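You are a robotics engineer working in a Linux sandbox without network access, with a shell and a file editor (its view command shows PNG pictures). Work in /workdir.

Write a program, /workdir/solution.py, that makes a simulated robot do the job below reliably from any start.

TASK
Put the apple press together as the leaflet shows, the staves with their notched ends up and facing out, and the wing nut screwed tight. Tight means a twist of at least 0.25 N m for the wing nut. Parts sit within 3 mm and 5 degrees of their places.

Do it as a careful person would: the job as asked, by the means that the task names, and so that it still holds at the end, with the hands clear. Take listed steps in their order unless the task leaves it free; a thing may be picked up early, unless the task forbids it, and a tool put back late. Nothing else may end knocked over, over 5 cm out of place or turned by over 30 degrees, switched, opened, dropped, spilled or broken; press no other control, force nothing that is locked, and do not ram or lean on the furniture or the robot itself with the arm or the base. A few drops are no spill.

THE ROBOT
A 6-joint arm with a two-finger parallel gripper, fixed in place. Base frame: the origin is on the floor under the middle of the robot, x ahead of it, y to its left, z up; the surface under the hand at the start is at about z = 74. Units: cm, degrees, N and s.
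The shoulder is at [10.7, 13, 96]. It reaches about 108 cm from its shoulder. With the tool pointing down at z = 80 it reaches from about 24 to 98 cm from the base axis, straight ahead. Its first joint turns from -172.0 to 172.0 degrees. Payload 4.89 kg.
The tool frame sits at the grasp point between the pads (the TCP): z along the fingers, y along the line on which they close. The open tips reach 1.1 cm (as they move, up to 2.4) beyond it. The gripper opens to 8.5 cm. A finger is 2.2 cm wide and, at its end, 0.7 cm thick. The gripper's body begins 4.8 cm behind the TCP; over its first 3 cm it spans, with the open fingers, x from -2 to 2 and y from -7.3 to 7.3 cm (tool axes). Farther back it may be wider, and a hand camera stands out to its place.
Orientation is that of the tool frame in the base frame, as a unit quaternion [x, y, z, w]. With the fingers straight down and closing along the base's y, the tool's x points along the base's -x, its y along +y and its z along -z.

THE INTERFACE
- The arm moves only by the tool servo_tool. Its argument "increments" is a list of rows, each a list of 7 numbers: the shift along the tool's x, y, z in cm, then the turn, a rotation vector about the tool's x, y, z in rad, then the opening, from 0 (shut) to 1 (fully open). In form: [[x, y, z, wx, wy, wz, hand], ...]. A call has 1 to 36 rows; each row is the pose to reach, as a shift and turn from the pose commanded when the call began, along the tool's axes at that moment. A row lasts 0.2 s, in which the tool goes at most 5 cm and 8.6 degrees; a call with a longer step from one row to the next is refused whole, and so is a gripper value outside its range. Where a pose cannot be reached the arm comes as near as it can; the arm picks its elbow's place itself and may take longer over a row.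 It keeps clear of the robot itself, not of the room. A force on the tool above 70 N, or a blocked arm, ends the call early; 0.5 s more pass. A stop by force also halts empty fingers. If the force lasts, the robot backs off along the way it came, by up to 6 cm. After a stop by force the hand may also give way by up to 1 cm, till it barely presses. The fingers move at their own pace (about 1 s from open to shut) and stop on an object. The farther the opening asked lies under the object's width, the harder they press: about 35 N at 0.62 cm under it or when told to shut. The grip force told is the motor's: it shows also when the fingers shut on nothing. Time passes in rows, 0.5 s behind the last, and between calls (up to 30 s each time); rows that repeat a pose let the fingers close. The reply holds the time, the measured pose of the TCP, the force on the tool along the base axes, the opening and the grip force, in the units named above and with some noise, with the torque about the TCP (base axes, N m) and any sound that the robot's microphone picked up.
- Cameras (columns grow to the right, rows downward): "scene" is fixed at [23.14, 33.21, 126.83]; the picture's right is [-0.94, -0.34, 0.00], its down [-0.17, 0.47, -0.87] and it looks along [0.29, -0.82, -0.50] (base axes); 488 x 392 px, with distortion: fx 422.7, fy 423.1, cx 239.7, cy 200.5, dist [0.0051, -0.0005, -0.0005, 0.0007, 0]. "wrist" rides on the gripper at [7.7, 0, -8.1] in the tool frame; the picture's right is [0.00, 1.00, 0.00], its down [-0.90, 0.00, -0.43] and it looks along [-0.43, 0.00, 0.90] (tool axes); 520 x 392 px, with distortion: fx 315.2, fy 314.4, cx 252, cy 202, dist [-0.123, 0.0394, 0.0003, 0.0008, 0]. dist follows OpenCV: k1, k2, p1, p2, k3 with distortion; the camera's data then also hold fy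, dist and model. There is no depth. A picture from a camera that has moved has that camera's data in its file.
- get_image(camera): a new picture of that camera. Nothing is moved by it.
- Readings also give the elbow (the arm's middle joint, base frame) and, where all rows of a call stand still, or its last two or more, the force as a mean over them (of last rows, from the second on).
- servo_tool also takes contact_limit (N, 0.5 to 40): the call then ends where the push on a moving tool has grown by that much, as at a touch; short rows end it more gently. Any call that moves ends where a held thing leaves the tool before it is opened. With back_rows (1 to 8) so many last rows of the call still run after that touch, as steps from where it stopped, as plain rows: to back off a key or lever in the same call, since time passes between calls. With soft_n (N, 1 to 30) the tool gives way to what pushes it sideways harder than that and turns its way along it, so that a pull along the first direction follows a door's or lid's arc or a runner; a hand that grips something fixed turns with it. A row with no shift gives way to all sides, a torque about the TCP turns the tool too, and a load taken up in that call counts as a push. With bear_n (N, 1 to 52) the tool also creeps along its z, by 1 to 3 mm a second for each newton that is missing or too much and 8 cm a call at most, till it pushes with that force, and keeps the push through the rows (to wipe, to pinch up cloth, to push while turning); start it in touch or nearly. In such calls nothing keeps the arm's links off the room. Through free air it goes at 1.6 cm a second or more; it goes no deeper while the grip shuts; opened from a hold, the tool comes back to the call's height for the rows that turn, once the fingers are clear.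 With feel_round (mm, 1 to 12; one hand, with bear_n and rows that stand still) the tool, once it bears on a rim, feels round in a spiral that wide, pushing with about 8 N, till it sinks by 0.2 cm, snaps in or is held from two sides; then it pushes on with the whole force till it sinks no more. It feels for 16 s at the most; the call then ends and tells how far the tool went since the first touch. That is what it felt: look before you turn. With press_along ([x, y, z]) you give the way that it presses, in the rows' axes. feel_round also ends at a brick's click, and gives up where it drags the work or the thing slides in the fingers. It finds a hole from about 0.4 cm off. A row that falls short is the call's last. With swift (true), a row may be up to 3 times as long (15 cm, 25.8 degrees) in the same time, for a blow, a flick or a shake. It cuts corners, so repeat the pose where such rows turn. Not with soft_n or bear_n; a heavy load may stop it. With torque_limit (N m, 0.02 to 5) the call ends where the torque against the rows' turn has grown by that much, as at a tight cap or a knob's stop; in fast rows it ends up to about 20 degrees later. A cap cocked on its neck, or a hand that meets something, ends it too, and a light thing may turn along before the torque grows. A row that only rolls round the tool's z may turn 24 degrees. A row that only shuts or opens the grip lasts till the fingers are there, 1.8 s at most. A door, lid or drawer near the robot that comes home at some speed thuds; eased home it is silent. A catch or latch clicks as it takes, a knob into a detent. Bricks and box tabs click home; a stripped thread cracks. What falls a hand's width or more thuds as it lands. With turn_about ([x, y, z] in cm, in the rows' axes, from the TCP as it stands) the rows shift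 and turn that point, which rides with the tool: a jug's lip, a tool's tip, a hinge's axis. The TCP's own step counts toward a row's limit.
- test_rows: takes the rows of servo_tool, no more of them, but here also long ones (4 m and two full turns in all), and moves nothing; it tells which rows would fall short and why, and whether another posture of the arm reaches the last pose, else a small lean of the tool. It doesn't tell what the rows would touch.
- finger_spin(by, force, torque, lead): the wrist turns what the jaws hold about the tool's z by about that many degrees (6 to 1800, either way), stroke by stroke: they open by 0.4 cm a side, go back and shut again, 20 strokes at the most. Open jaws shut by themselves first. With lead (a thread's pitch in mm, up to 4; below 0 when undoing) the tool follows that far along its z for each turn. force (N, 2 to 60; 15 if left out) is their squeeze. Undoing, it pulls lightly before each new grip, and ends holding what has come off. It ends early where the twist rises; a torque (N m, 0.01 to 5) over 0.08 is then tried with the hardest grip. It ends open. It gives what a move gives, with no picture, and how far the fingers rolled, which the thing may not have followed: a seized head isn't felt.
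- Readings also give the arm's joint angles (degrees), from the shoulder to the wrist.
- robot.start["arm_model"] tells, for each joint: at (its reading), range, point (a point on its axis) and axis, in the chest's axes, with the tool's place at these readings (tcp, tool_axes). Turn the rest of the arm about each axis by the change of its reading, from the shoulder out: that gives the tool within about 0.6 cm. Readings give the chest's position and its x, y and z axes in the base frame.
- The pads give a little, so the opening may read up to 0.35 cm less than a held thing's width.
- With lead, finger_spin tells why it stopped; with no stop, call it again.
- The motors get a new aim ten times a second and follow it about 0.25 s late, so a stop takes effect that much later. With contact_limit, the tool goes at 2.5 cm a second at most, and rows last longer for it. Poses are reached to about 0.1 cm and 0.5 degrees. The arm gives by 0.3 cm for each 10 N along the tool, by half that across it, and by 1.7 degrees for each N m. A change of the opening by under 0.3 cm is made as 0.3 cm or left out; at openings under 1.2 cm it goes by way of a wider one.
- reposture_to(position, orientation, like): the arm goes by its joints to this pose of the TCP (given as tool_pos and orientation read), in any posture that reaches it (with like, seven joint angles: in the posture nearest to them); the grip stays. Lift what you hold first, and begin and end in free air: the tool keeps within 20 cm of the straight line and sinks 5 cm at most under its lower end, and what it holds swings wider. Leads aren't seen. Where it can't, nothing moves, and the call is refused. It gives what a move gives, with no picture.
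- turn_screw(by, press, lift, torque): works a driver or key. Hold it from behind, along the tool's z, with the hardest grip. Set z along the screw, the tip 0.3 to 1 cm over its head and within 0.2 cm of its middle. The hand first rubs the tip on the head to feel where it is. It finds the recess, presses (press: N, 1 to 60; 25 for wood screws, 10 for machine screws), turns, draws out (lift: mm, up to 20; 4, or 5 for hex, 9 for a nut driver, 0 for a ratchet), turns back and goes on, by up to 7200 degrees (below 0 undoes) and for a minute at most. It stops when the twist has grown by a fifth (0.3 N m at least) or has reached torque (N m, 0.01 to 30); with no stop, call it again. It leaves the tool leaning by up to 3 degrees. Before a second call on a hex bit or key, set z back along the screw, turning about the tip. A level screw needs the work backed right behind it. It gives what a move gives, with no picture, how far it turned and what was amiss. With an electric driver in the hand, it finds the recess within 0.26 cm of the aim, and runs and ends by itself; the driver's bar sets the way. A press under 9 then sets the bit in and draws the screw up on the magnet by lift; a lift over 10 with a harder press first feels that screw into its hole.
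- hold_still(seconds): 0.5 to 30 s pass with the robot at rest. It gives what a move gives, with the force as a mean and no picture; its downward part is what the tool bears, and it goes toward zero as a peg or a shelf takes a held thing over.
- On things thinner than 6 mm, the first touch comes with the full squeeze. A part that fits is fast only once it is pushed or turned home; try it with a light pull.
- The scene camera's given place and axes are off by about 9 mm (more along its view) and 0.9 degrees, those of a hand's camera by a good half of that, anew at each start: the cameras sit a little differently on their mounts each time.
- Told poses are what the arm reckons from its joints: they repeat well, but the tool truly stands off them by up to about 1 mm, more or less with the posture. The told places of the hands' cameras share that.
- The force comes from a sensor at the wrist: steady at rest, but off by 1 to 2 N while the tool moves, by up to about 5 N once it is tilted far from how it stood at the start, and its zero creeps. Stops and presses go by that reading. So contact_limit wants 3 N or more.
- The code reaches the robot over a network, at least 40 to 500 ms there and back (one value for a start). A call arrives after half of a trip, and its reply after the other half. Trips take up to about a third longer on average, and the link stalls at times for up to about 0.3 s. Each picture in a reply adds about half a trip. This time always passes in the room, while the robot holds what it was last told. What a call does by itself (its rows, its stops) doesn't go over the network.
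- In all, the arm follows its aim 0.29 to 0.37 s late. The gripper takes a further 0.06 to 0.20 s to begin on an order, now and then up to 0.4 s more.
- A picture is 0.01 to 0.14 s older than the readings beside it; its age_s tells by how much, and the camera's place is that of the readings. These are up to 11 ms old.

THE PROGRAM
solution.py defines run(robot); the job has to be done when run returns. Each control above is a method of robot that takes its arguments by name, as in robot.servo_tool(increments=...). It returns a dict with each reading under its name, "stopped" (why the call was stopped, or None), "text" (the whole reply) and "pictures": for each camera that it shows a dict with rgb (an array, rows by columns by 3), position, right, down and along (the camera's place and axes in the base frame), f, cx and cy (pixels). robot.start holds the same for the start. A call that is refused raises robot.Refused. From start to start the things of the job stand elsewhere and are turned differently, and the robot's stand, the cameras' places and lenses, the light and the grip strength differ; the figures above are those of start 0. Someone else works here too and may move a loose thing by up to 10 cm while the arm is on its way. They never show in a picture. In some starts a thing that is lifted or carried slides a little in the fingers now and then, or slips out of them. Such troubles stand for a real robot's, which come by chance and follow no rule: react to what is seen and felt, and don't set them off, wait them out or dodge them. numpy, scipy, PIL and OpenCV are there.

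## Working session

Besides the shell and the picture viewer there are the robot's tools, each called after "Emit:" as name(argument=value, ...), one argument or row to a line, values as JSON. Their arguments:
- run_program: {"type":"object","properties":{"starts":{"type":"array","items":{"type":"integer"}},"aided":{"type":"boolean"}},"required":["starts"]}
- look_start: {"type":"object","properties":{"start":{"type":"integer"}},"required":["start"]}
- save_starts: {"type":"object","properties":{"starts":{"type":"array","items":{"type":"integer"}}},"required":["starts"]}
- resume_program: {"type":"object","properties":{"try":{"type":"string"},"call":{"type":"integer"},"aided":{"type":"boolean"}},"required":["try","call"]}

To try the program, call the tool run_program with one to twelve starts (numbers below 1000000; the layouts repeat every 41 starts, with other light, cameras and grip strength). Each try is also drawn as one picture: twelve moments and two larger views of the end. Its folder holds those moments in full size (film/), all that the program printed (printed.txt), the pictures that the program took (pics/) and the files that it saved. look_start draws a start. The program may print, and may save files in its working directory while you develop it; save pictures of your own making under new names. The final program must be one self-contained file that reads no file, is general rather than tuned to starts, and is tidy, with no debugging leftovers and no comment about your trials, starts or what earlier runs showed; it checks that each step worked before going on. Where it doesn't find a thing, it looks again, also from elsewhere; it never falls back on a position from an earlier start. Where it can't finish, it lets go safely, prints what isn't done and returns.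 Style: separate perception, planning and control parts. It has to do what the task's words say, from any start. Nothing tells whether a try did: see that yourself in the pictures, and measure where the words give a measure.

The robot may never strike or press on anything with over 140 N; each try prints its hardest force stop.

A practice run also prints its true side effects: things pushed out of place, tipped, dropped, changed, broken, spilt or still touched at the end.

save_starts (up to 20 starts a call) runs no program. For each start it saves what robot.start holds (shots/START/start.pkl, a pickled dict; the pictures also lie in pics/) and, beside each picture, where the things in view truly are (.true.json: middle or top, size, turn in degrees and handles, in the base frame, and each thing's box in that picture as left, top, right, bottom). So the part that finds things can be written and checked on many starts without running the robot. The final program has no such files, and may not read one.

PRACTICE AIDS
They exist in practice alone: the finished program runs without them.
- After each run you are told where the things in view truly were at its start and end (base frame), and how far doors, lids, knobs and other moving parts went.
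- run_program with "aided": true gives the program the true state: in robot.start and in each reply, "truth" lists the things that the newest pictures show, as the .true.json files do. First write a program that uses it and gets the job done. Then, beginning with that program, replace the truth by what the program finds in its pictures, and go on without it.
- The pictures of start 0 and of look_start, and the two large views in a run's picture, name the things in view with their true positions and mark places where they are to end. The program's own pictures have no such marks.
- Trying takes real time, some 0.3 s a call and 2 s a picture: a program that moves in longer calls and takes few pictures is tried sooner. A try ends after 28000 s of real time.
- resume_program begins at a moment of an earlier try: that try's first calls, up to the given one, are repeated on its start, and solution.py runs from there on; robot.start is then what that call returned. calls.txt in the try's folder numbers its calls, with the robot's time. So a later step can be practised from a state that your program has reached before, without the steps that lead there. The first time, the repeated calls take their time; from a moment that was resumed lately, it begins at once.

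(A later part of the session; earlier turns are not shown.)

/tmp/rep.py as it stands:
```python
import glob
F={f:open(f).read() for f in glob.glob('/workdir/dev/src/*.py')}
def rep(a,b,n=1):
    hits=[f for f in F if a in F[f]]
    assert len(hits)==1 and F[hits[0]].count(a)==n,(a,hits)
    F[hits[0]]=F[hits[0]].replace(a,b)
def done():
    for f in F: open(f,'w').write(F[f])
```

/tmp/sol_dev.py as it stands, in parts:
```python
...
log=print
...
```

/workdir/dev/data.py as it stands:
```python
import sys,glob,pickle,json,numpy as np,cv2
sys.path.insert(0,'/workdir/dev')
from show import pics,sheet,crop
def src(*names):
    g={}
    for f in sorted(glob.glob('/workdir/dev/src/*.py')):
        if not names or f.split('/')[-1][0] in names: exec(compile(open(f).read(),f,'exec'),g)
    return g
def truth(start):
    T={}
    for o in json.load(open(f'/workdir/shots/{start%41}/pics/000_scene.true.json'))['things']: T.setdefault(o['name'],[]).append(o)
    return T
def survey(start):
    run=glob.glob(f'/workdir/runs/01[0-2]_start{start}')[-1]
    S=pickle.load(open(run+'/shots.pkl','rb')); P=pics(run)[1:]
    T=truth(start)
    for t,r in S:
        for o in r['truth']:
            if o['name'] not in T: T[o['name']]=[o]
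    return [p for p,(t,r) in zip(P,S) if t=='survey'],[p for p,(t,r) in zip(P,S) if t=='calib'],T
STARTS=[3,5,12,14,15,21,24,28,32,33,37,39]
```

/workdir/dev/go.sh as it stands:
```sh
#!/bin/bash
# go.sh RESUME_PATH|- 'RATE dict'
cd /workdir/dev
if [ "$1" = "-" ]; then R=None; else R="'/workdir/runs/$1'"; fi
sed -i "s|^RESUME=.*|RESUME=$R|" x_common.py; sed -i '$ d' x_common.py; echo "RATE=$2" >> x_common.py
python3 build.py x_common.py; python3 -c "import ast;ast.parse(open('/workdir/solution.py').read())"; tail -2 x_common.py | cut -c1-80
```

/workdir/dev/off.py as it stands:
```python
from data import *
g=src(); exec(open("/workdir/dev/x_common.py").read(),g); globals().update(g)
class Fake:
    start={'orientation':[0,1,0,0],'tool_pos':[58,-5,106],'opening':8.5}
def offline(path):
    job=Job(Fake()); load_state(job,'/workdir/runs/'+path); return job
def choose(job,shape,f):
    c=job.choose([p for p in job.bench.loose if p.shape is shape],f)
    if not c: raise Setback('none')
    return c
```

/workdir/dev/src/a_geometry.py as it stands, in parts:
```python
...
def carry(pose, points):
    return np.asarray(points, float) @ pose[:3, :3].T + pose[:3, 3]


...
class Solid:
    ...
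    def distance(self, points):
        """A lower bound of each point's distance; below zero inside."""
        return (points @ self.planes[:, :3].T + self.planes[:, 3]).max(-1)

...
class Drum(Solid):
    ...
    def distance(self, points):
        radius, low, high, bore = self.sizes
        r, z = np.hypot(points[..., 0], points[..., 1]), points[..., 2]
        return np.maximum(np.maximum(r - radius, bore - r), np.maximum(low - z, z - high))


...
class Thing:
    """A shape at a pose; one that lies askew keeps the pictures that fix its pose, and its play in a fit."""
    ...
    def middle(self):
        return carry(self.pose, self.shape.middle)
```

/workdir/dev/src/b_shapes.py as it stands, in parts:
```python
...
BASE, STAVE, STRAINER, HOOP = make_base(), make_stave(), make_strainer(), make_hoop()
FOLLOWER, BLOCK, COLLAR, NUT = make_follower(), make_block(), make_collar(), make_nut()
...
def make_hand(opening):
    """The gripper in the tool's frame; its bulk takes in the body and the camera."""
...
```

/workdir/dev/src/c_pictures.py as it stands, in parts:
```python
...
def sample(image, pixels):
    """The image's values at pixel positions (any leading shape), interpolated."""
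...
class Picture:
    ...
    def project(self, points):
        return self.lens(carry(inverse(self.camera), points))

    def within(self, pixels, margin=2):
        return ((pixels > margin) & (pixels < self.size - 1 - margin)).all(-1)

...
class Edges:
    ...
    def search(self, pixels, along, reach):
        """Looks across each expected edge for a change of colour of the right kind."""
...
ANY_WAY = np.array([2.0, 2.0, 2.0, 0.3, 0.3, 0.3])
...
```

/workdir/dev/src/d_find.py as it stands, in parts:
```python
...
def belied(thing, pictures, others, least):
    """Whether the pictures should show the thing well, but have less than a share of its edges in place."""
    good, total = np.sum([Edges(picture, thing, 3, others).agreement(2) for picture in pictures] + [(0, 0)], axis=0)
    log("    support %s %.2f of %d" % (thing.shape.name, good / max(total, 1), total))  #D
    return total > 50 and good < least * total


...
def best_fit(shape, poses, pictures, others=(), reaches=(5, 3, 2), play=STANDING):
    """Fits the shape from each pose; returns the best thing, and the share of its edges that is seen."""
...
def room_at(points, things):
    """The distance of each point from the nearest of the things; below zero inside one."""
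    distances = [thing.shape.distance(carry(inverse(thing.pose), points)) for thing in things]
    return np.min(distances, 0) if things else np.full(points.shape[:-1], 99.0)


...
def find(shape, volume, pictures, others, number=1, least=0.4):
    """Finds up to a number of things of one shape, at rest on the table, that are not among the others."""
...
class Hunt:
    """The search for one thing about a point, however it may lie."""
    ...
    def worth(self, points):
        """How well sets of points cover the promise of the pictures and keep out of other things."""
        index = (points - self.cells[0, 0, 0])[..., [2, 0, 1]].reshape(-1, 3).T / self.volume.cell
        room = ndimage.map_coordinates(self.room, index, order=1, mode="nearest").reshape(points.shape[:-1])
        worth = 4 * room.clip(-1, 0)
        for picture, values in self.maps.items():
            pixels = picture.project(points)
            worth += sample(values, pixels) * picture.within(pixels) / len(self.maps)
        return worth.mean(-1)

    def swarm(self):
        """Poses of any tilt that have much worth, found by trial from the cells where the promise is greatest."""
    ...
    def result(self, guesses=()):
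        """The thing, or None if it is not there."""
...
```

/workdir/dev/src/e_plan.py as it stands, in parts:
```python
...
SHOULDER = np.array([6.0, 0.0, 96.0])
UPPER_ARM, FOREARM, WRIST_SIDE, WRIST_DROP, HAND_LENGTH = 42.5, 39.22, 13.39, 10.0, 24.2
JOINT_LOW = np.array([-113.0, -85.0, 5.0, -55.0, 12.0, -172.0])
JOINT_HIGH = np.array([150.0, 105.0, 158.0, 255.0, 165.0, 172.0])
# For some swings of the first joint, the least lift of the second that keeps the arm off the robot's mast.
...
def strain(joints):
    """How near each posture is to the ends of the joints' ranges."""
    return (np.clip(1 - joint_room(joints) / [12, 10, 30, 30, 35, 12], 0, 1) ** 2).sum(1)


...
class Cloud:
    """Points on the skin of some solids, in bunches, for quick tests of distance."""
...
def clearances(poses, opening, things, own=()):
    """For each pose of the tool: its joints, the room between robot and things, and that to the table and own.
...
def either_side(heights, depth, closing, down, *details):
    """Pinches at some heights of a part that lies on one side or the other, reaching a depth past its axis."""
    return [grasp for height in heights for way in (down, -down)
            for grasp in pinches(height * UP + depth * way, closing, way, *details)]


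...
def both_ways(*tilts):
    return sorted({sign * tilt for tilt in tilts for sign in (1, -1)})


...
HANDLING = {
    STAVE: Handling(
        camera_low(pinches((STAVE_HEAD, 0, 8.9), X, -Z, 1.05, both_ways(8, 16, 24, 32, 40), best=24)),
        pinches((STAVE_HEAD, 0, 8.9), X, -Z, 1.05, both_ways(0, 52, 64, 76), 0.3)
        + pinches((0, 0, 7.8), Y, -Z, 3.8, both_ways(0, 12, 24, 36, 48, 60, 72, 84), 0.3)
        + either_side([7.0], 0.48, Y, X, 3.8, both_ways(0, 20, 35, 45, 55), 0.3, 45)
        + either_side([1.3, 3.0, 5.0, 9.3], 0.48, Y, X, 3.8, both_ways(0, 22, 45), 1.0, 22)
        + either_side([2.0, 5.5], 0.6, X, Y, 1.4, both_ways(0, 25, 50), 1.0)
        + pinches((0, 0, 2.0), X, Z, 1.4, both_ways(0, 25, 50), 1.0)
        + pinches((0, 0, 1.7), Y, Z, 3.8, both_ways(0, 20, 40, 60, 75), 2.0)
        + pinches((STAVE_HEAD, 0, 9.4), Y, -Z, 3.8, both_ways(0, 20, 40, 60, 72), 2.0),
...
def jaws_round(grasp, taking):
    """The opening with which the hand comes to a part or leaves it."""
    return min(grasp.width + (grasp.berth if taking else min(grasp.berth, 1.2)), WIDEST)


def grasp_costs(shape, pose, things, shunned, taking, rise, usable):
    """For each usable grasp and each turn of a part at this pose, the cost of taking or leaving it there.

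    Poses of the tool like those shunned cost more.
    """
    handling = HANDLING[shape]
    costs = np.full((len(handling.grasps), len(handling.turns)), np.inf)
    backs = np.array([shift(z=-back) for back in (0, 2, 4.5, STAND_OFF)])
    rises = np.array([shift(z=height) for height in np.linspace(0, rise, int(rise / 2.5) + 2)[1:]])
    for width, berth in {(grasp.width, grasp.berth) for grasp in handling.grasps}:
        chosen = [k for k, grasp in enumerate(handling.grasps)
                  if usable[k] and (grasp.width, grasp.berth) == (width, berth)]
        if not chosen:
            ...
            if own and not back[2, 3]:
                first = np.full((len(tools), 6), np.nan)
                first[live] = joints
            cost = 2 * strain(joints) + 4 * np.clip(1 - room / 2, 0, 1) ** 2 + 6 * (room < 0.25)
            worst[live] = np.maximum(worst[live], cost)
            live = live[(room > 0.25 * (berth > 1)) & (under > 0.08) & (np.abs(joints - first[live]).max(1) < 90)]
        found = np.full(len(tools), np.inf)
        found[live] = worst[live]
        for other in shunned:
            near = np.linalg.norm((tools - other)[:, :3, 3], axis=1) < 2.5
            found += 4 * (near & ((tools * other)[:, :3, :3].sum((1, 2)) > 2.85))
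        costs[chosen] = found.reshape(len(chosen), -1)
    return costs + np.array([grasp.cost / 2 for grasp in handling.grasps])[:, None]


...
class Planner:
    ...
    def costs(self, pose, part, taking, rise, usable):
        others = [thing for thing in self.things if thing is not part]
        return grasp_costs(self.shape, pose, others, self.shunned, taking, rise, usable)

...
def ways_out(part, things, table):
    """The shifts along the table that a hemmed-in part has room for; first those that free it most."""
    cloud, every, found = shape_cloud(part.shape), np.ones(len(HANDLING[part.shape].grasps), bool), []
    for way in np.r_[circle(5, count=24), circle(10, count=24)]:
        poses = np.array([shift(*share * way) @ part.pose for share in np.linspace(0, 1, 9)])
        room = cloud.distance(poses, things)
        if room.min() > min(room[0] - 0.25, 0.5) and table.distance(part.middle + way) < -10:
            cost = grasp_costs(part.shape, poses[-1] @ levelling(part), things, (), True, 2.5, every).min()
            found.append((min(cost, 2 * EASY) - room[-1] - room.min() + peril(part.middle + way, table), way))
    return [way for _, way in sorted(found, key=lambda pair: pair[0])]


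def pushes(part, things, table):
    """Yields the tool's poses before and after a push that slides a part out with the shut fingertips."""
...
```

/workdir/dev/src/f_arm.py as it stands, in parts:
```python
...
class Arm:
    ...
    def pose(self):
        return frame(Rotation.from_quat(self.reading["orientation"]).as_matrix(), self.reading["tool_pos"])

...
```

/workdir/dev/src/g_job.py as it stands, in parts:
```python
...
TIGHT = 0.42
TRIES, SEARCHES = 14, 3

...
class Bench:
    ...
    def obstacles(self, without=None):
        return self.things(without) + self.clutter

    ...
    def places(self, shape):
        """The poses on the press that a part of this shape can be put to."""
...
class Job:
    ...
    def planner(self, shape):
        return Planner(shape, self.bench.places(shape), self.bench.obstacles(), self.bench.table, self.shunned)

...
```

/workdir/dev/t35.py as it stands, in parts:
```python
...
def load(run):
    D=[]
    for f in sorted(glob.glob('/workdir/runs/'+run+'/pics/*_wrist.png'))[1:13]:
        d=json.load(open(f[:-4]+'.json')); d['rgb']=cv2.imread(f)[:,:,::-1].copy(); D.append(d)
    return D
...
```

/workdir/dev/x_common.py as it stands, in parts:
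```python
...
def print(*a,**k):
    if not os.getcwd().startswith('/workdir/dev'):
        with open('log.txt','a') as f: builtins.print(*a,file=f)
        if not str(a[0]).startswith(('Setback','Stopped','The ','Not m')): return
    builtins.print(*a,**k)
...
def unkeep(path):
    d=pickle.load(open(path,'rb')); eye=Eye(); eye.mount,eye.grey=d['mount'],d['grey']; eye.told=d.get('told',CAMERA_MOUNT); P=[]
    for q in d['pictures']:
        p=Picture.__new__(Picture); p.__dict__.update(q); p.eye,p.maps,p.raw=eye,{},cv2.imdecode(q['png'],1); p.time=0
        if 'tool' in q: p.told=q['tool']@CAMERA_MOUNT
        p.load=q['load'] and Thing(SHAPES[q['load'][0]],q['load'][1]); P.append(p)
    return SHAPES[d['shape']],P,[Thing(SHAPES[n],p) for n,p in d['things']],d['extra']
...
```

Emit:
resume_program(
  try="062_start22",
  call=284,
)

```text
start 22: the program ran to its end; ended at 494 s after 5 calls; force stops 0; side effects: none; picture: runs/063_start22/film.png
truly, at the start (base frame, cm): press base middle [62.2, 39.0, 84.0], turned -43.0 degrees; oak stave middle [26.4, 50.5, 79.5], turned 110.0 degrees; oak stave middle [72.8, 52.1, 79.5], turned -170.0 degrees; oak stave middle [56.8, 71.0, 79.5], turned 106.0 degrees; oak stave middle [60.9, 64.2, 79.5], turned -139.0 degrees; oak stave middle [25.9, 61.0, 79.5], turned 84.0 degrees; oak stave middle [67.3, 60.1, 79.5], turned 152.0 degrees; oak stave middle [52.2, 74.8, 79.5], turned -149.0 degrees; oak stave middle [28.1, 55.7, 79.5], turned 131.0 degrees; steel strainer middle [86.2, 34.7, 75.2], turned 26.0 degrees; iron hoop middle [83.1, 5.4, 74.9], turned -34.0 degrees; beech follower middle [67.8, 19.1, 78.6], turned -46.0 degrees; pressing block middle [37.0, 54.1, 75.2], turned 69.0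 degrees; brass collar middle [38.8, 79.0, 74.6], turned 52.0 degrees; wing nut middle [44.8, 46.4, 75.2], turned 172.0 degrees; stave holder middle [45.3, 62.2, 75.3], turned -45.0 degrees
truly, at the end (base frame, cm): press base middle [62.2, 39.0, 84.0], turned -43.0 degrees; oak stave middle [67.4, 35.7, 82.5], turned 47.0 degrees; oak stave middle [80.8, 36.7, 74.7], turned 10.0 degrees; oak stave middle [63.2, 33.8, 82.5], turned 2.0 degrees; oak stave middle [62.7, 45.9, 82.5], turned -178.0 degrees; oak stave middle [67.1, 44.3, 82.5], turned 137.0 degrees; oak stave middle [69.0, 40.1, 82.5], turned 93.0 degrees; oak stave middle [56.9, 39.6, 82.5], turned -88.0 degrees; oak stave middle [58.5, 44.0, 82.5], turned -132.0 degrees; steel strainer middle [63.0, 39.9, 78.2], turned 32.0 degrees; iron hoop middle [83.1, 5.4, 74.9], turned -34.0 degrees; beech follower middle [67.8, 19.1, 78.6], turned -46.0 degrees; pressing block middle [37.0, 54.1, 75.2], turned 69.0 degrees; brass collar middle [38.8, 79.0, 74.6], turned 52.0 degrees; wing nut middle [44.8, 46.4, 75.2], turned 172.0 degrees; apple middle [123.4, 28.6, 77.3], turned 105.0 degrees
s; no clear posture reaches the last pose from here; it does with the tool turned by [10.0, 3.0, -11.0] degrees about the base axes)', 'would fall short': 'row 3, 4, 5 (row 3: joint 3 at its end (1 is at the shoulder); short by 1.8 cm and 1.0 degrees; no clear posture reaches the last pose from here; it does with the tool turned by [10.0, 3.0, -11.0] degrees about the base axes)', 'pictures': {}}
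t: 489.0
tool_pos: [82.74, 24.74, 83.02]
orientation: [-0.442, -0.524, -0.471, 0.556]
contact_force: [0.9, -3.7, -1.0]
wrist_torque: [0.13, 0.03, 0.03]
opening: 5.04
grip_force: 0.0
joint angles: [-8.9, 92.7, 0.0, 1.1, -7.2, 18.8, -10.6]
elbow: [47.99, -5.9, 94.0]
out of reach, approached as far as the arm can: row 3 (row 3: joint 3 at its end (1 is at the shoulder); short by 1.8 cm and 1.0 degrees)
joints allow a turn about the tool's z of: [180.0, -160.0]
chest position: [0.0, -0.01, 95.98]
chest axes: [[1.0, -0.0001, 0.0], [0.0001, 1.0, 0.0], [0.0, 0.0, 1.0]]
[[nan nan nan nan nan nan]]
t: 491.3
tool_pos: [83.13, 21.32, 82.77]
orientation: [-0.445, -0.522, -0.473, 0.553]
contact_force: [1.2, -4.7, -1.3]
wrist_torque: [0.17, 0.04, 0.07]
opening: 5.04
grip_force: 0.0
joint angles: [-11.3, 91.7, 0.0, 3.4, -4.5, 20.6, -9.2]
elbow: [47.79, -7.69, 94.7]
out of reach, approached as far as the arm can: row 8 (row 8: joint 3 at its end (1 is at the shoulder); short by 0.6 cm and 1.0 degrees)
joints allow a turn about the tool's z of: [180.0, -160.0]
chest position: [0.0, -0.01, 95.98]
c
t: 492.6
tool_pos: [83.28, 20.39, 82.75]
orientation: [-0.445, -0.525, -0.47, 0.552]
contact_force: [0.3, -3.8, -1.4]
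wrist_torque: [0.19, 0.06, -0.07]
opening: 5.04
grip_force: 0.1
joint angles: [-11.9, 92.4, 0.0, 1.8, -4.0, 21.5, -7.7]
elbow: [47.7, -8.1, 94.22]
out of reach, approached as far as the arm can: row 3 (row 3: joint 3 at its end (1 is at the shoulder); short by 0.6 cm and 1.0 degrees)
joints allow a turn about the tool's z of: [180.0, -160.0]
chest position: [0.0, -0.01, 95.98]
ch
t: 493.7
tool_pos: [83.24, 20.09, 82.74]
orientation: [-0.445, -0.525, -0.47, 0.552]
contact_force: [0.5, -4.6, -0.5]
wrist_torque: [0.07, 0.02, -0.04]
opening: 5.04
grip_force: 0.1
joint angles: [-12.1, 92.3, 0.0, 1.9, -3.9, 21.7, -7.7]
elbow: [47.71, -8.19, 94.3]
out of reach, approached as far as the arm can: row 2 (row 2: joint 3 at its end (1 is at the shoulder); short by 0.4 cm and 1.0 degrees)
joints allow a turn about the tool's z of: [180.0, -160.0]
chest position: [0.0, -0.01, 95.98]
c
```

```bash
cd /workdir; python3 - <<'E'
import glob,re,numpy as np
seen=set()
num=lambda s:np.array([float(x) for x in re.findall(r'-?\d+\.?\d*',s)[:3]])
for f in sorted(glob.glob('runs/*/log.txt')):
    L=open(f).read().split('\n')
    for i,l in enumerate(L):
        if 'slipped out' in l and 'SABOTAGE' not in L[i-1]:
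            j=i
            while j>0 and not re.search(r'cost \d',L[j]): j-=1
            src=num(L[j][L[j].find('['):]); 
            if '[' not in L[i+1]: continue
            at=num(L[i+1][L[i+1].find('['):])
            t1=re.search(r' t ([\d.]+)',L[i+1]); t0=[re.search(r'shut t ([\d.]+)',x) for x in L[j:i]]; t0=[x for x in t0 if x]
            key=(f.split('_')[1],tuple(src.round(0)))
            if key in seen: continue
            seen.add(key)
            mid=[x for x in L[j:i] if 'held' in x or 'down' in x]
            print(f[5:-8],l[13:22],src,'moved %.0f up %.0f'%(np.linalg.norm((at-src)[:2]),at[2]-src[2]),'dt %.1f'%(float(t1.group(1))-float(t0[-1].group(1))) if t0 and t1 else '', 'LATE' if mid else '')
E
```

```text
040_start50 wing nut  [40.74 65.41 75.16] moved 1 up 16 dt 4.5 
044_start52 stave sli [48.1   1.45 79.5 ] moved 1 up 8 dt 1.9 
044_start52 stave sli [ 59.99 -13.24  79.5 ] moved 1 up 9 dt 3.0 
044_start52 collar sl [60.91  2.93 74.59] moved 0 up 4 dt 1.7 
044_start57 hoop slip [63.74 18.14 74.86] moved 9 up 4 dt 1.6 
044_start57 wing nut  [ 7.18 59.33 75.16] moved 1 up 16 dt 3.8 
044_start57 wing nut  [ 8.01 59.21 75.69] moved 0 up 18 dt 4.0 
047_start57 hoop slip [61.   30.   74.86] moved 8 up 16 dt 3.4 
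047_start57 collar sl [22.3  50.76 74.59] moved 49 up 4 dt 49.5 LATE
047_start67 stave sli [ 49.74 -43.    79.5 ] moved 1 up 8 dt 1.6 
047_start67 stave sli [83.16 -7.59 79.5 ] moved 1 up 23 dt 3.3 
047_start76 stave sli [47.17 13.76 79.5 ] moved 1 up 9 dt 1.4 
047_start80 stave sli [ 59.86 -54.71  79.5 ] moved 9 up 13 dt 168.8 LATE
047_start80 stave sli [ 30.86 -36.19  79.5 ] moved 1 up 8 dt 1.4 
047_start80 stave sli [ 60.97 -53.97  74.58] moved 2 up 9 dt 11.6 
047_start80 hoop slip [ -3.31 -67.2   74.86] moved 21 up 23 dt 9.3 
047_start84 strainer  [58.   36.   75.15] moved 1 up 17 dt 3.7 
047_start84 stave sli [88.77 13.1  79.5 ] moved 3 up 27 dt 4.8 
047_start84 stave sli [75.98 32.94 74.7 ] moved 2 up 8 dt 4.0 
047_start84 collar sl [65.34 41.37 74.59] moved 31 up 23 dt 6.1 
052_start67 wing nut  [67.    6.   75.69] moved 25 up 27 dt 8.8 
052_start80 stave sli [ 27.91 -56.22  79.5 ] moved 0 up 20 dt 3.3 
052_start80 block sli [ 12.18 -52.21  75.17] moved 0 up 4 dt 3.4 
052_start80 wing nut  [ 37.24 -63.21  75.16] moved 4 up 17 dt 4.5 
052_start84 stave sli [64.87  2.16 79.5 ] moved 12 up 18 dt 4.7 
052_start84 wing nut  [60.76 -5.33 75.16] moved 15 up 9 dt 4.9 
062_start3 stave sli [ 67.56 -20.29  79.5 ] moved 1 up 8 dt 1.4 
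062_start30 stave sli [48.79  8.35 79.5 ] moved 17 up 18 dt 5.8 
062_start30 block sli [44.47 19.12 75.17] moved 7 up 9 dt 3.8 
062_start492027 stave sli [ 76.  -30.   79.5] moved 9 up 28 dt 4.2 
062_start492027 stave sli [ 73.  -33.   79.5] moved 0 up 23 dt 3.6 
062_start492027 stave sli [ 79.16 -27.56  74.7 ] moved 1 up 16 dt 4.0 
```

```bash
cd /workdir/dev; ls ../runs/062_start22/hunt* | tail -12 | tr '\n' ' '; sed -n 250,263p ../runs/062_start22/log.txt; python3 - <<'E'
from off import *
fs=sorted(glob.glob('/workdir/runs/062_start22/hunt_*.pkl'),key=lambda f:int(f.split('_')[-1][:-4]))
fs=[f for f in fs if pickle.load(open(f,'rb'))['shape']=='wing nut']
print([(f[-14:],len(pickle.load(open(f,'rb'))['pictures'])) for f in fs][:8])
shape,P,things,pt=unkeep(fs[1])
ims=[]
for p in P[:8]:
    c=p.project(np.array([60,48.3,79.8])).astype(int); im=cv2.copyMakeBorder(p.raw[:,:,::-1],100,100,100,100,cv2.BORDER_CONSTANT)
    c=np.clip(c,0,[519,391]); ims.append(cv2.resize(im[c[1]:c[1]+200,c[0]:c[0]+200],None,fx=2,fy=2))
ims+=[ims[0]*0]*(8-len(ims))
cv2.imwrite('/workdir/v/o.png',np.vstack([np.hstack(ims[:4]),np.hstack(ims[4:])]))
E
```

```text
../runs/062_start22/hunt_1799_57.pkl ../runs/062_start22/hunt_1821_58.pkl ../runs/062_start22/hunt_1851_59.pkl ../runs/062_start22/hunt_1888_60.pkl ../runs/062_start22/hunt_1922_61.pkl ../runs/062_start22/hunt_1952_62.pkl ../runs/062_start22/hunt_1963_63.pkl ../runs/062_start22/hunt_1975_64.pkl ../runs/062_start22/hunt_1993_65.pkl ../runs/062_start22/hunt_2023_66.pkl ../runs/062_start22/hunt_2057_67.pkl ../runs/062_start22/hunt_2071_68.pkl    at [ 65.5   45.35 101.65] t 866.5 SABOTAGE [-0.5, -0.4, 0.8] 0.0 
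  base again [63.08 39.79] -132.81358426019065
  hunt wing nut 0.64 [59.27 48.07 80.67] down [ 0.48 -0.72  0.5 ] free 0.61 0.11 0.41
Setback: the wing nut is nowhere to be seen
   at [ 91.33   6.91 105.05] t 1229.1  [1.0, -0.1, 1.0] 8.53 
  base again [63.06 39.8 ] -132.781535583882
  hunt wing nut 0.67 [60.1  48.21 79.78] down [0.17 0.87 0.47] free 0.64 0.09 -0.45
  hunt wing nut 0.53 [60.27 48.38 80.95] down [ 0.17  0.76 -0.62] free 0.53 0.08 0.42
Setback: the wing nut is nowhere to be seen
   at [ 95.19  -5.17 107.14] t 1649.3  [-0.6, -0.9, 1.0] 8.53 
  base again [63.08 39.8 ] -132.8028730061241
  hunt wing nut 0.66 [60.15 48.21 79.78] down [-0.17 -0.88  0.45] free 0.63 0.08 -0.43
  hunt wing nut 0.53 [60.26 48.37 80.9 ] down [ 0.15  0.79 -0.59] free 0.53 0.08 0.40
Setback: the wing nut is nowhere to be seen
[('nt_0887_22.pkl', 4), ('nt_0918_23.pkl', 4), ('nt_0939_24.pkl', 4), ('nt_0956_25.pkl', 4), ('nt_0985_26.pkl', 4), ('nt_1017_27.pkl', 4), ('nt_1050_28.pkl', 4), ('nt_1086_29.pkl', 8)]
```

View /workdir/v/o.png

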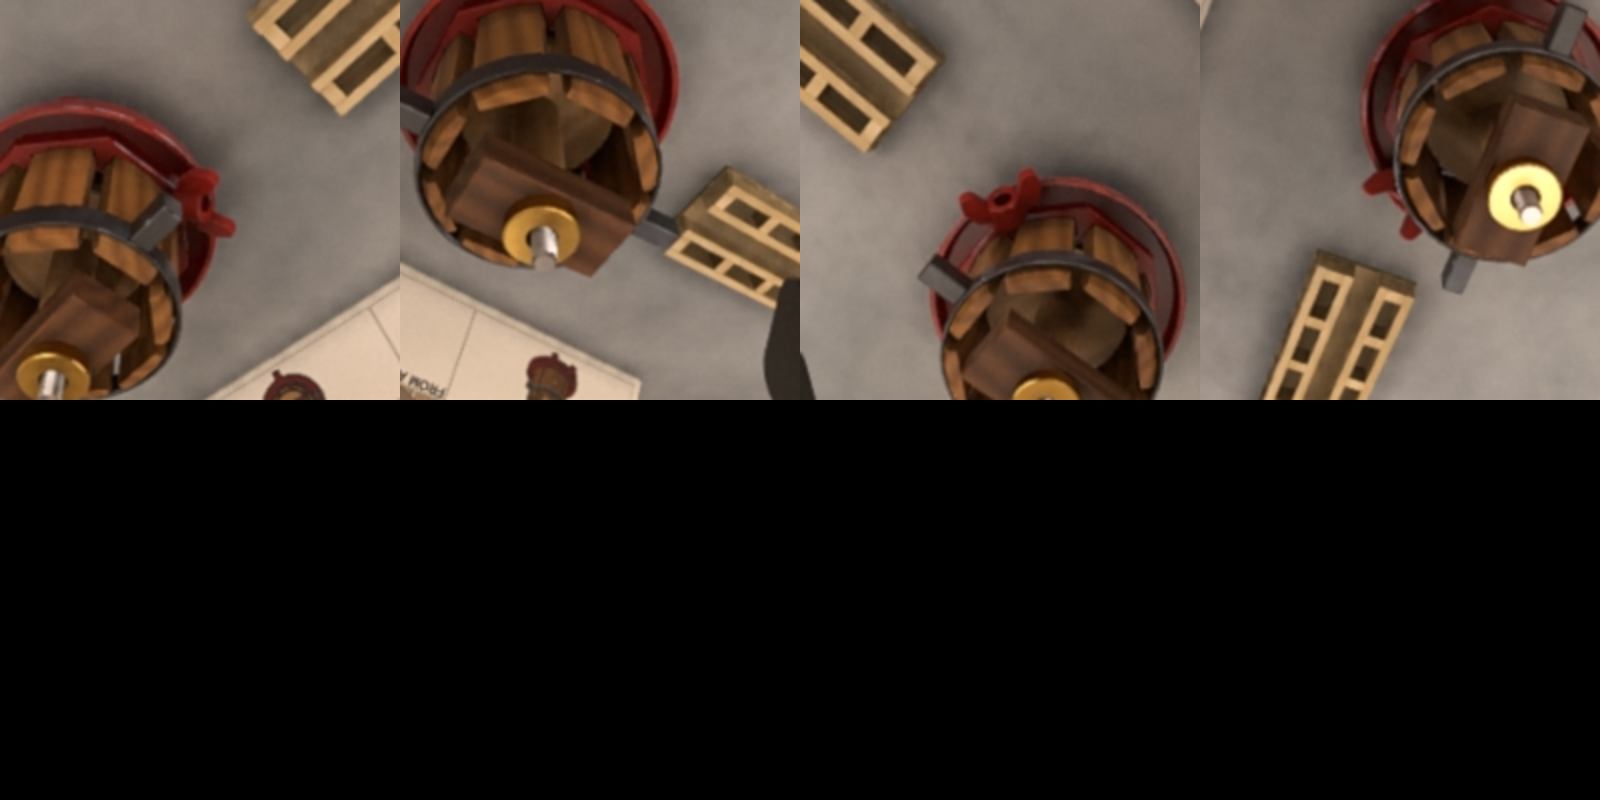

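```bash
cd /workdir/dev; cat rep2.py | head -40; cat > t43.py <<'E'
from off import *
fs=sorted(glob.glob('/workdir/runs/062_start22/hunt_*.pkl'),key=lambda f:int(f.split('_')[-1][:-4]))
fs=[f for f in fs if pickle.load(open(f,'rb'))['shape']=='wing nut']
job=offline('062_start22/state_484.pkl'); b=job.bench; b.loose=[]
true=None
for f in fs:
    shape,P,things,pt=unkeep(f)
    if len(P)<8 and f is not fs[0] and f is not fs[1]: continue
    h=Hunt(shape,P,things,pt,b.clutter); t=h.result(b.places(NUT)); print(f[-14:],len(P),pt,t and (t.middle,t.note,t.pose[:3,2]))
    if t: belied(t,P[:4],things,.4)
    if t and abs(t.middle[2]-79.8)<.2: true=t
print(true and true.pose)
pickle.dump(true.pose,open('/tmp/nutpose.pkl','wb'))
E
timeout 500 python3 t43.py; ls ../runs/*/hunt_*.pkl | wc -l; df -h /workdir | tail -1
```

```text
"""only the troubles of runs: rep2.py NNN [start]"""
import sys,glob,re
for d in sorted(glob.glob('/workdir/runs/%s_start%s'%(sys.argv[1],sys.argv[2] if len(sys.argv)>2 else '*')),key=lambda d:int(d.split('start')[1])):
    print('==',d.split('/')[-1],end=''); seen={}; t=0; busy=False
    for l in open((glob.glob(d+'/log.txt')+[d+'/printed.txt'])[0]):
        l=l.strip(); m=re.match(r'(\w[\w ]*) \[.*cost ([\d.inf]+) (\w+) lean (\d+)',l); n=re.search(r' t (\d+)',l); t=n[1] if n else t
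        o=''
        if m:
            if busy or m[3]!='True': o=' <%s %s%s/%s>'%(m[1][:6],'' if m[3]=='True' else 'H',m[2],m[4])
        elif l.startswith('STATE'): busy=False; st=l.split()[1]
        elif l.startswith('SABO'): o='\n SAB z%.0f'%float(re.findall(r'[\d.]+',l)[-1])
        elif l.startswith('Setback'):
            busy=True; o=('' if 'slipped' in l else '\n')+' [%s@%s] '%(st if 'st' in dir() else '',t)+l[9:75].replace('slipped out of the fingers','OUT')
            seen[l]=seen.get(l,0)+1
            if 'no way' in l and seen[l]>1: o='.'; busy=False
        elif l.startswith('hunt'):
            v=re.findall(r'-?\d+\.?\d*',l); o=' {%s %s z%.1f d%s%s}'%(l.split()[1][:6],v[0],float(v[3]),','.join('%.1f'%float(x) for x in v[4:7]).replace('-0.0','0').replace('0.0','0'),' FREE' if 'free' in l else '')
        elif l.startswith('found'): o=' '+l.split()[-1]
        elif l.startswith('seat') and l.split()[1]!='0': o=' seat%s:%s'%(l.split()[1],l.split()[3])
        elif l.startswith(('Not','The ','Trace','NOTE','Stopped')) or 'Error' in l: o='\n '+l[:120]
        print(o,end='')
    print()
nt_0887_22.pkl 4 [ 65.66  45.07 100.24] None
nt_0918_23.pkl 4 [ 65.66  45.07 100.24] None
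nt_1086_29.pkl 8 [59.27 48.07 80.67] None
nt_1285_38.pkl 8 [60.1  48.21 79.78] None
nt_1355_40.pkl 8 [60.27 48.38 80.95] None
nt_1707_54.pkl 8 [60.15 48.21 79.78] None
nt_1777_56.pkl 8 [60.26 48.37 80.9 ] None
None
779
/dev/vda        252G  8.8G   73G  11% /Traceback (most recent call last):
  File "/workdir/dev/t43.py", line 13, in <module>
    pickle.dump(true.pose,open('/tmp/nutpose.pkl','wb'))
                ^^^^^^^^^
AttributeError: 'NoneType' object has no attribute 'pose'
```

```bash
cd /workdir/dev; cat > t43.py <<'E'
from off import *
job=offline('062_start22/state_484.pkl'); b=job.bench; b.loose=[]
R='/workdir/runs/062_start22/'
fs=sorted(glob.glob(R+'hunt_*.pkl'),key=lambda f:int(f.split('_')[-1][:-4]))
shape,P,things,pt=unkeep([f for f in fs if f.endswith('_37.pkl')][0])
t=Hunt(shape,P,things,pt,b.clutter).result(b.places(NUT)); print(t.middle,t.note)
pickle.dump(t.pose,open('/tmp/nutpose.pkl','wb'))
for n in ('22','23','29','37','38','54'):
    shape,P,things,pt=unkeep([f for f in fs if f.endswith('_%s.pkl'%n)][0])
    h=Hunt(shape,P,things,pt,b.clutter)
    s,share=best_fit(NUT,[t.pose],P,things,(6,4,3,2),ANY_WAY)
    pts=carry(s.pose,.9*h.skin+.1*NUT.middle)
    vals=np.array([sample(v,p.project(pts))*p.within(p.project(pts)) for p,v in h.maps.items()])
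    print(n,s.middle,'share %.2f worth %.2f'%(share,h.worth(pts)),'promise',vals.mean(1),vals.mean().round(2),'room',room_at(pts,things).min().round(2), 'swarm',[round(float(np.linalg.norm(carry(q,NUT.middle)-s.middle)),1) for q in h.swarm()])
part=Thing(NUT,t.pose); b.loose=[part]
pl=job.planner(NUT); c=pl.costs(part.pose,part,True,2.5,pl.every); print(np.sort(c.min(1))[:6]); print(job.choose([part],True))
print(next(pushes(part,b.obstacles(part),b.table),None))
E
timeout 500 python3 t43.py
```

```text
  hunt wing nut 0.67 [60.1  48.21 79.78] down [0.17 0.87 0.47] free 0.64 0.09 -0.45
[60.1  48.21 79.78] 0.64 0.09 -0.45
22 [60.12 48.26 79.74] share 0.67 worth 0.07 promise [0.11 0.   0.13 0.45] 0.17 room -0.54 swarm [0.4, 0.6, 1.4, 1.3, 3.8]
23 [60.11 48.26 79.72] share 0.67 worth -0.03 promise [0.1  0.   0.06 0.15] 0.08 room -0.55 swarm [2.0, 3.6, 2.4, 0.5, 2.2]
29 [60.1  48.28 79.75] share 0.52 worth 0.01 promise [0.05 0.   0.13 0.42 0.14 0.09 0.   0.  ] 0.1 room -0.51 swarm [2.0, 1.9, 1.8, 2.0, 2.0]
37 [60.1  48.25 79.76] share 0.65 worth 0.07 promise [0.11 0.   0.13 0.45] 0.17 room -0.52 swarm [0.4, 2.1, 1.4, 0.8, 1.5]
38 [60.1  48.25 79.76] share 0.54 worth 0.07 promise [0.05 0.   0.13 0.41 0.11 0.   0.13 0.45] 0.16 room -0.49 swarm [0.5, 0.6, 1.4, 1.4, 1.4]
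54 [60.09 48.26 79.76] share 0.54 worth 0.07 promise [0.05 0.   0.13 0.42 0.1  0.   0.12 0.45] 0.16 room -0.49 swarm [0.5, 1.6, 0.8, 2.0, 1.3]
[ 2.92  2.92  2.92  2.92 10.48 10.48]
wing nut [60.1  48.21 79.78] cost 6.1 False lean 24
wing nut [60.1  48.21 79.78] cost 6.1 False lean 24
wing nut [60.1  48.21 79.78] cost 10.1 False lean 24
wing nut [60.1  48.21 79.78] cost 10.1 False lean 24
wing nut [60.1  48.21 79.78] cost 14.1 False lean 24
wing nut [60.1  48.21 79.78] cost 14.1 False lean 24
None
(array([[ 0.13,  0.93,  0.35, 56.4 ],
       [ 0.78,  0.13, -0.61, 46.81],
       [-0.61,  0.35, -0.71, 81.59],
       [ 0.  ,  0.  ,  0.  ,  1.  ]]), array([[ 0.13,  0.93,  0.35, 64.18],
       [ 0.78,  0.13, -0.61, 54.59],
       [-0.61,  0.35, -0.71, 81.59],
       [ 0.  ,  0.  ,  0.  ,  1.  ]]))
```

```bash
cd /workdir/dev; python3 - <<'E'
exec(open('/tmp/rep.py').read())
rep("worth = 4 * room.clip(-1, 0)","worth = 4 * (room + 0.35).clip(-1, 0)")
done()
E
cat > t44.py <<'E'
from off import *
job=offline('062_start492027/state_753.pkl'); b=job.bench
R='/workdir/runs/062_start492027/'
fs=sorted(glob.glob(R+'hunt_18*.pkl'),key=lambda f:int(f.split('_')[-1][:-4])); print([f[-13:] for f in fs])
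shape,P,things,pt=unkeep(fs[1])
t=Hunt(shape,P,things,pt,b.clutter).result(); print(t.middle,t.pose[:3,2],t.pose[:3,0])
b.loose=[p for p in b.loose if p.shape is not STAVE]+[t]
pl=job.planner(STAVE); c=pl.costs(t.pose,t,True,2.5,pl.every); print(np.sort(c.min(1))[:6]); print(job.choose([t],True))
print([(k.shape.name,k.middle) for k in b.loose], b.table.distance(t.middle))
print(np.array(ways_out(t,b.obstacles(t),b.table))[:8])
print([(s[:3,3],(e-s)[:3,3],s[:3,2]) for s,e in pushes(t,b.obstacles(t),b.table)])
pickle.dump(t.pose,open('/tmp/far.pkl','wb'))
E
timeout 500 python3 t44.py; cat t25.py
```

```text
['t_1845_44.pkl', 't_1872_45.pkl']
  hunt stave 0.95 [ 99.63 -39.26  74.7 ] down [1. 0. 0.]  0.72 0.91 0.07
[ 99.63 -39.26  74.7 ] [-0.95  0.32  0.  ] [ 0. -0.  1.]
[inf inf inf inf inf inf]
NOTE cut off stave
None
[('follower', array([ 85.36, -47.84,  78.55])), ('block', array([56.34,  7.51, 75.17])), ('hoop', array([ 58.81, -50.21,  74.86])), ('collar', array([59.43, 28.14, 74.59])), ('wing nut', array([67.02,  3.03, 75.16])), ('stave', array([ 99.63, -39.26,  74.7 ]))] -23.820038080563236
[[ -0.    -5.     0.  ]
 [ -4.83  -1.29   0.  ]
 [  1.29  -4.83   0.  ]
 [-10.     0.     0.  ]
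 [ -1.29  -4.83   0.  ]
 [ -3.54  -3.54   0.  ]
 [ -4.33  -2.5    0.  ]
 [ -5.     0.     0.  ]]
[(array([ 91.49, -35.53,  76.49]), array([ 5.2, -3. ,  0. ]), array([ 0.71, -0.  , -0.71])), (array([ 91.4 , -37.37,  76.95]), array([ 5.8 , -1.55,  0.  ]), array([ 0.5 , -0.  , -0.87])), (array([ 91.49, -35.53,  76.49]), array([ 9.53, -5.5 ,  0.  ]), array([ 0.71, -0.  , -0.71])), (array([ 90.93, -39.26,  76.95]), array([6., 0., 0.]), array([ 0.5 , -0.  , -0.87])), (array([ 90.9 , -37.37,  76.49]), array([10.63, -2.85,  0.  ]), array([ 0.71, -0.  , -0.71])), (array([ 90.44, -39.26,  76.49]), array([11.,  0.,  0.]), array([ 0.71, -0.  , -0.71]))]
"""planner sim from the first state of each run: t25.py [noise] [layouts]"""
import sys,time,glob,re,io,contextlib
exec(open('off.py').read())
def first_states():
    S={}
    for d in sorted(glob.glob('/workdir/runs/0[2-9]*_start*')):
        if int(d.split('/')[-1][:3])<23: continue
        st=sorted(glob.glob(d+'/state_*.pkl'),key=lambda f:int(re.findall(r'\d+',f)[-1]))
        if st and not pickle.load(open(st[0],'rb'))['mounted']: S.setdefault(int(d.split('start')[1])%41,st[0][len('/workdir/runs/'):])
    return S
def sim(arg):
    s,path,noise,seed=arg
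    job=offline(path); b=job.bench; out=[]; t0=time.time(); rng=np.random.default_rng([s,seed])
    for shape in STEPS:
        job.shunned=[]; moved=False
        for attempt in range(5):
            try:
                with contextlib.redirect_stdout(io.StringIO()) as f: part,move=choose(job,shape,attempt<3)
            except Setback: out.append('INF(%s %s)'%(shape.name,[p.middle[:2].round() for p in b.loose if p.shape is shape])); break
            if noise and not moved and rng.random()<0.3:
                moved=True
                for _ in range(30):
                    a=rng.random()*6.28; P=shift(*noise*np.array([np.cos(a),np.sin(a),0]))@spun(part.pose,part.shape,rng.normal()*20)
                    if shape_cloud(part.shape).distance(P[None],b.obstacles(part))[0]>1.5 and b.table.distance(P[:3,3])<-part.shape.radius: part.pose=P; out.append('~'); break
                continue
            out.append('%s%s%.0f'%('CUT' if 'cut off' in f.getvalue() else '','' if move.final else 'H'+part.shape.name[:2],move.cost))
            part.pose=move.target
            if move.final: b.loose.remove(part); b.mounted.append(part); break
        else: out.append('LOOP'); break
        if out[-1].startswith('INF'): break
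    print(s,' '.join(out),'%.0fs'%(time.time()-t0),flush=True)
if __name__=='__main__':
    from multiprocessing import Pool
    S=first_states(); L=[int(a) for a in sys.argv[3:]] or sorted(S)
    Pool(2).map(sim,[(s,S[s],float(sys.argv[1]),int(sys.argv[2])) for s in L],1)
```

```bash
cd /workdir/dev; cat > t44.py <<'E'
from off import *
job=offline('062_start492027/state_753.pkl'); b=job.bench
t=Thing(STAVE,pickle.load(open('/tmp/far.pkl','rb')))
b.loose=[p for p in b.loose if p.shape is not STAVE]+[t]
ev=np.ones(len(HANDLING[STAVE].grasps),bool)
for o in [None]+b.obstacles(t):
    t0=time.time(); c=grasp_costs(STAVE,t.pose,[x for x in b.obstacles(t) if x is not o],(),True,2.5,ev); print(o and getattr(o.shape,'name','clutter'),c.min().round(1),round(time.time()-t0,2))
c=grasp_costs(STAVE,t.pose,[],(),True,2.5,ev); print(c.min())
# the stave in the groove
job=offline('062_start9/state_698.pkl'); b=job.bench
for t in b.loose:
    if t.shape is STAVE:
        c=job.planner(STAVE).costs(t.pose,t,True,2.5,ev).min(1); print(t.middle,t.pose[:3,2],t.pose[:3,0])
        for k in np.argsort(c)[:8]:
            if np.isfinite(c[k]):
                g=HANDLING[STAVE].grasps[k]; T=t.pose@g.pose
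                print('   ',k,c[k].round(1),g.width,g.berth,g.pose[:3,3],T[:3,3],T[:3,2],clearances(T[None],jaws_round(g,True),b.obstacles(t))[1], Cloud(make_hand(jaws_round(g,True)).bulk,0.3).distance(T[None],b.obstacles(t)))
E
timeout 500 python3 t44.py; grep -n "def skin" -A14 src/a_geometry.py;  grep -n "def distance" -A8 src/a_geometry.py
```

```text
None inf 0.11
base inf 0.03
strainer inf 0.03
stave inf 0.03
stave inf 0.03
stave inf 0.03
stave inf 0.03
stave inf 0.03
stave inf 0.03
stave inf 0.03
follower inf 0.03
block inf 0.03
hoop inf 0.03
collar inf 0.03
wing nut inf 0.03
leaflet 0.2 0.09
stave holder inf 0.03
clutter inf 0.03
0.15
[58.14 42.34 76.52] [-0.66  0.75  0.  ] [-0.75 -0.66 -0.01]
    183 3.5 1.4 2.4 [0.   2.05 2.51] [60.09 40.07 78.57] [ 0.29 -0.31 -0.91] [0.37] [0.27]
    182 3.5 1.4 2.4 [0.   2.05 2.51] [60.09 40.07 78.57] [ 0.29 -0.31 -0.91] [0.37] [0.22]
    187 3.7 1.4 2.4 [0.   2.05 1.49] [60.76 39.3  78.57] [-0.27  0.33 -0.91] [0.3] [0.23]
    439 4.3 1.4 0.9 [0.   2.05 2.51] [60.09 40.07 78.57] [ 0.29 -0.31 -0.91] [0.44] [0.29]
    438 4.3 1.4 0.9 [0.   2.05 2.51] [60.09 40.07 78.57] [ 0.29 -0.31 -0.91] [0.44] [0.27]
    180 4.9 1.4 2.4 [0.   1.79 2.93] [59.82 40.39 78.31] [ 0.51 -0.57 -0.64] [0.32] [0.3]
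    181 4.9 1.4 2.4 [0.   1.79 2.93] [59.82 40.39 78.31] [ 0.51 -0.57 -0.64] [0.32] [0.32]
    436 5.4 1.4 0.9 [0.   1.79 2.93] [59.82 40.39 78.31] [ 0.51 -0.57 -0.64] [0.47] [0.29]
[56.04 31.6  74.7 ] [-0.83 -0.55 -0.  ] [ 0. -0.  1.]
138:    def skin(self, spacing):
139-        """Points all over the surface."""
140-        points = [self.corners, spread(self.starts, self.ends, 0.7 * spacing)[0]]
141-        low, high = self.corners.min(0), self.corners.max(0)
142-        inner = grid(*(np.linspace(a, b, int((b - a) / spacing) + 2) for a, b in zip(low, high))).reshape(-1, 3)
143-        depth = inner @ self.planes[:, :3].T + self.planes[:, 3]
144-        near = (depth.max(1) < 1e-6) & (depth.max(1) > -0.7 * spacing)
145-        return np.concatenate(points + [(inner - depth.max(1)[:, None] * self.planes[depth.argmax(1), :3])[near]])
146-
147-    def outline(self, eye):
148-        """The edges of the silhouette, with the outward direction at each."""
149-        facing = np.einsum("ijk,ik->ij", self.normals, eye - self.starts) > 0
150-        rim = facing[:, 0] != facing[:, 1]
151-        return self.starts[rim], self.ends[rim], self.normals[rim].sum(1)
152-
125:    def distance(self, points):
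126-        """A lower bound of each point's distance; below zero inside."""
127-        return (points @ self.planes[:, :3].T + self.planes[:, 3]).max(-1)
128-
129-    def crossed(self, eye, points, grow=0.0, beyond=False):
130-        """Whether the sight line to each point (or on past it) meets the body."""
131-        offset = self.planes[:, :3] @ eye + self.planes[:, 3] - grow
132-        slope = (points - eye) @ self.planes[:, :3].T
133-        where = -offset / np.where(np.abs(slope) < 1e-9, 1e-9, slope)
--
166:    def distance(self, points):
167-        radius, low, high, bore = self.sizes
168-        r, z = np.hypot(points[..., 0], points[..., 1]), points[..., 2]
169-        return np.maximum(np.maximum(r - radius, bore - r), np.maximum(low - z, z - high))
170-
171-
172-OUTLINE, SHADE, CREASE = range(3)
173-
174-
--
203:    def distance(self, points):
204-        return np.min([solid.distance(points) for solid in self.bulk], 0)
205-
206-    def hides(self, eye, points, grow=0.0):
207-        hidden = np.zeros(len(points), bool)
208-        for solid in self.solids:
209-            hidden |= solid.crossed(eye, points, grow)
210-        return hidden
211-
```

```bash
cd /workdir/dev; timeout 280 python3 t25.py 0 0 > /tmp/sim_old.txt; python3 - <<'E'
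exec(open('/tmp/rep.py').read())
rep('''        + either_side([2.0, 5.5], 0.6, X, Y, 1.4, both_ways(0, 25, 50), 1.0)
''','''        + either_side([2.0, 5.5], 0.6, X, Y, 1.4, both_ways(0, 25, 50), 1.0)
        + either_side([5.5], -0.7, X, Y, 1.4, both_ways(0, 15, 30), 1.5)
''')
rep("5.0, -55.0, 12.0, -172.0]","5.0, -55.0, 22.0, -172.0]")
rep("158.0, 255.0, 165.0, 172.0]","158.0, 255.0, 158.0, 172.0]")
rep("[12, 10, 30, 30, 35, 12]","[12, 10, 30, 30, 28, 12]")
rep('''        for other in shunned:
            near = np.linalg.norm((tools - other)[:, :3, 3], axis=1) < 2.5
            found += 4 * (near & ((tools * other)[:, :3, :3].sum((1, 2)) > 2.85))
        costs[chosen] = found.reshape(len(chosen), -1)
''','''        failures = sum((np.linalg.norm((tools - other)[:, :3, 3], axis=1) < 2.5)
                       & ((tools * other)[:, :3, :3].sum((1, 2)) > 2.85) for other in shunned)
        found = np.where(taking & (failures * (found + 1) > 5), np.inf, found + 4 * failures)
        costs[chosen] = found.reshape(len(chosen), -1)
''')
done()
E
sort -n /tmp/sim_old.txt | cut -c1-150 | head -50
```

```text
0 2 0 0 0 1 2 2 2 2 2 1 1 3 Hwi4 0 44s
1 2 0 0 0 0 2 2 2 2 2 1 1 3 Hwi4 0 40s
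2 2 0 0 0 0 2 2 2 3 2 1 1 3 Hwi7 Hwi3 0 57s
3 2 0 0 0 1 1 2 3 3 2 1 1 3 Hwi3 0 41s
4 2 0 0 0 1 1 2 2 2 2 1 1 3 Hwi4 0 40s
5 2 0 0 1 1 2 2 2 Hst5 2 2 1 1 3 Hwi4 0 40s
6 2 0 0 0 1 1 2 2 4 2 1 1 3 Hwi3 0 40s
7 2 0 0 0 1 1 3 4 2 2 2 1 4 Hwi3 0 36s
8 2 0 0 0 1 1 2 2 3 2 1 1 3 Hwi7 Hwi3 0 62s
9 2 0 0 0 1 2 2 2 2 2 1 1 3 Hwi3 0 42s
10 2 0 0 0 0 2 2 2 2 3 1 1 3 Hwi3 0 34s
11 2 0 0 0 0 2 2 2 2 2 1 1 3 Hwi3 0 37s
```

```bash
cd /workdir/dev; python3 - <<'E'
exec(open('/tmp/rep.py').read())
rep('''        found = np.where(taking & (failures * (found + 1) > 5), np.inf, found + 4 * failures)
        costs[chosen] = found.reshape(len(chosen), -1)
''','''        costs[chosen] = np.where(taking & (failures > 1), np.inf, found + 4 * failures).reshape(len(chosen), -1)
''')
rep("    Poses of the tool like those shunned cost more.\n","    Poses of the tool like those shunned cost more, and none is tried a third time for taking.\n")
rep('''        if room.min() > min(room[0] - 0.25, 0.5) and table.distance(part.middle + way) < -10:
''','''        before, after = np.linalg.norm((poses[[0, -1], :3, 3] - SHOULDER)[:, :2], axis=1)
        if room.min() > min(room[0] - 0.25, 0.5) and table.distance(part.middle + way) < -10 and after < max(before, 88):
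''')
rep("TRIES, SEARCHES = 14, 3","TRIES, SEARCHES = 20, 3")
done()
E
grep -n "def src" -A8 data.py; awk 'length>120' src/*.py | grep -v '#D$'; grep -n "def ways_out" -A12 src/e_plan.py
```

```text
4:def src(*names):
5-    g={}
6-    for f in sorted(glob.glob('/workdir/dev/src/*.py')):
7-        if not names or f.split('/')[-1][0] in names: exec(compile(open(f).read(),f,'exec'),g)
8-    return g
9-def truth(start):
10-    T={}
11-    for o in json.load(open(f'/workdir/shots/{start%41}/pics/000_scene.true.json'))['things']: T.setdefault(o['name'],[]).append(o)
12-    return T
        if room.min() > min(room[0] - 0.25, 0.5) and table.distance(part.middle + way) < -10 and after < max(before, 88):
547:def ways_out(part, things, table):
548-    """The shifts along the table that a hemmed-in part has room for; first those that free it most."""
549-    cloud, every, found = shape_cloud(part.shape), np.ones(len(HANDLING[part.shape].grasps), bool), []
550-    for way in np.r_[circle(5, count=24), circle(10, count=24)]:
551-        poses = np.array([shift(*share * way) @ part.pose for share in np.linspace(0, 1, 9)])
552-        room = cloud.distance(poses, things)
553-        before, after = np.linalg.norm((poses[[0, -1], :3, 3] - SHOULDER)[:, :2], axis=1)
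554-        if room.min() > min(room[0] - 0.25, 0.5) and table.distance(part.middle + way) < -10 and after < max(before, 88):
555-            cost = grasp_costs(part.shape, poses[-1] @ levelling(part), things, (), True, 2.5, every).min()
556-            found.append((min(cost, 2 * EASY) - room[-1] - room.min() + peril(part.middle + way, table), way))
557-    return [way for _, way in sorted(found, key=lambda pair: pair[0])]
558-
559-
```

```bash
cd /workdir/dev; python3 - <<'E'
exec(open('/tmp/rep.py').read())
rep('''        if room.min() > min(room[0] - 0.25, 0.5) and table.distance(part.middle + way) < -10 and after < max(before, 88):
''','''        safe = after < max(before, 88) and table.distance(part.middle + way) < -10
        if safe and room.min() > min(room[0] - 0.25, 0.5):
''')
rep('''"""The shifts along the table that a hemmed-in part has room for; first those that free it most."""''','''"""The shifts that a hemmed-in part has room for, on the table and in reach; first those that free it most."""''')
done()
E
./go.sh 062_start9/state_698.pkl "{}"; (timeout 1500 python3 t25.py 0 0 > /tmp/sim_new.txt 2>&1 &)
```

```text
    if rng.random()<RATE.get(a.load.shape.name,RATE['*']): FUSE[:]=int(rng.integ
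RATE={}
```

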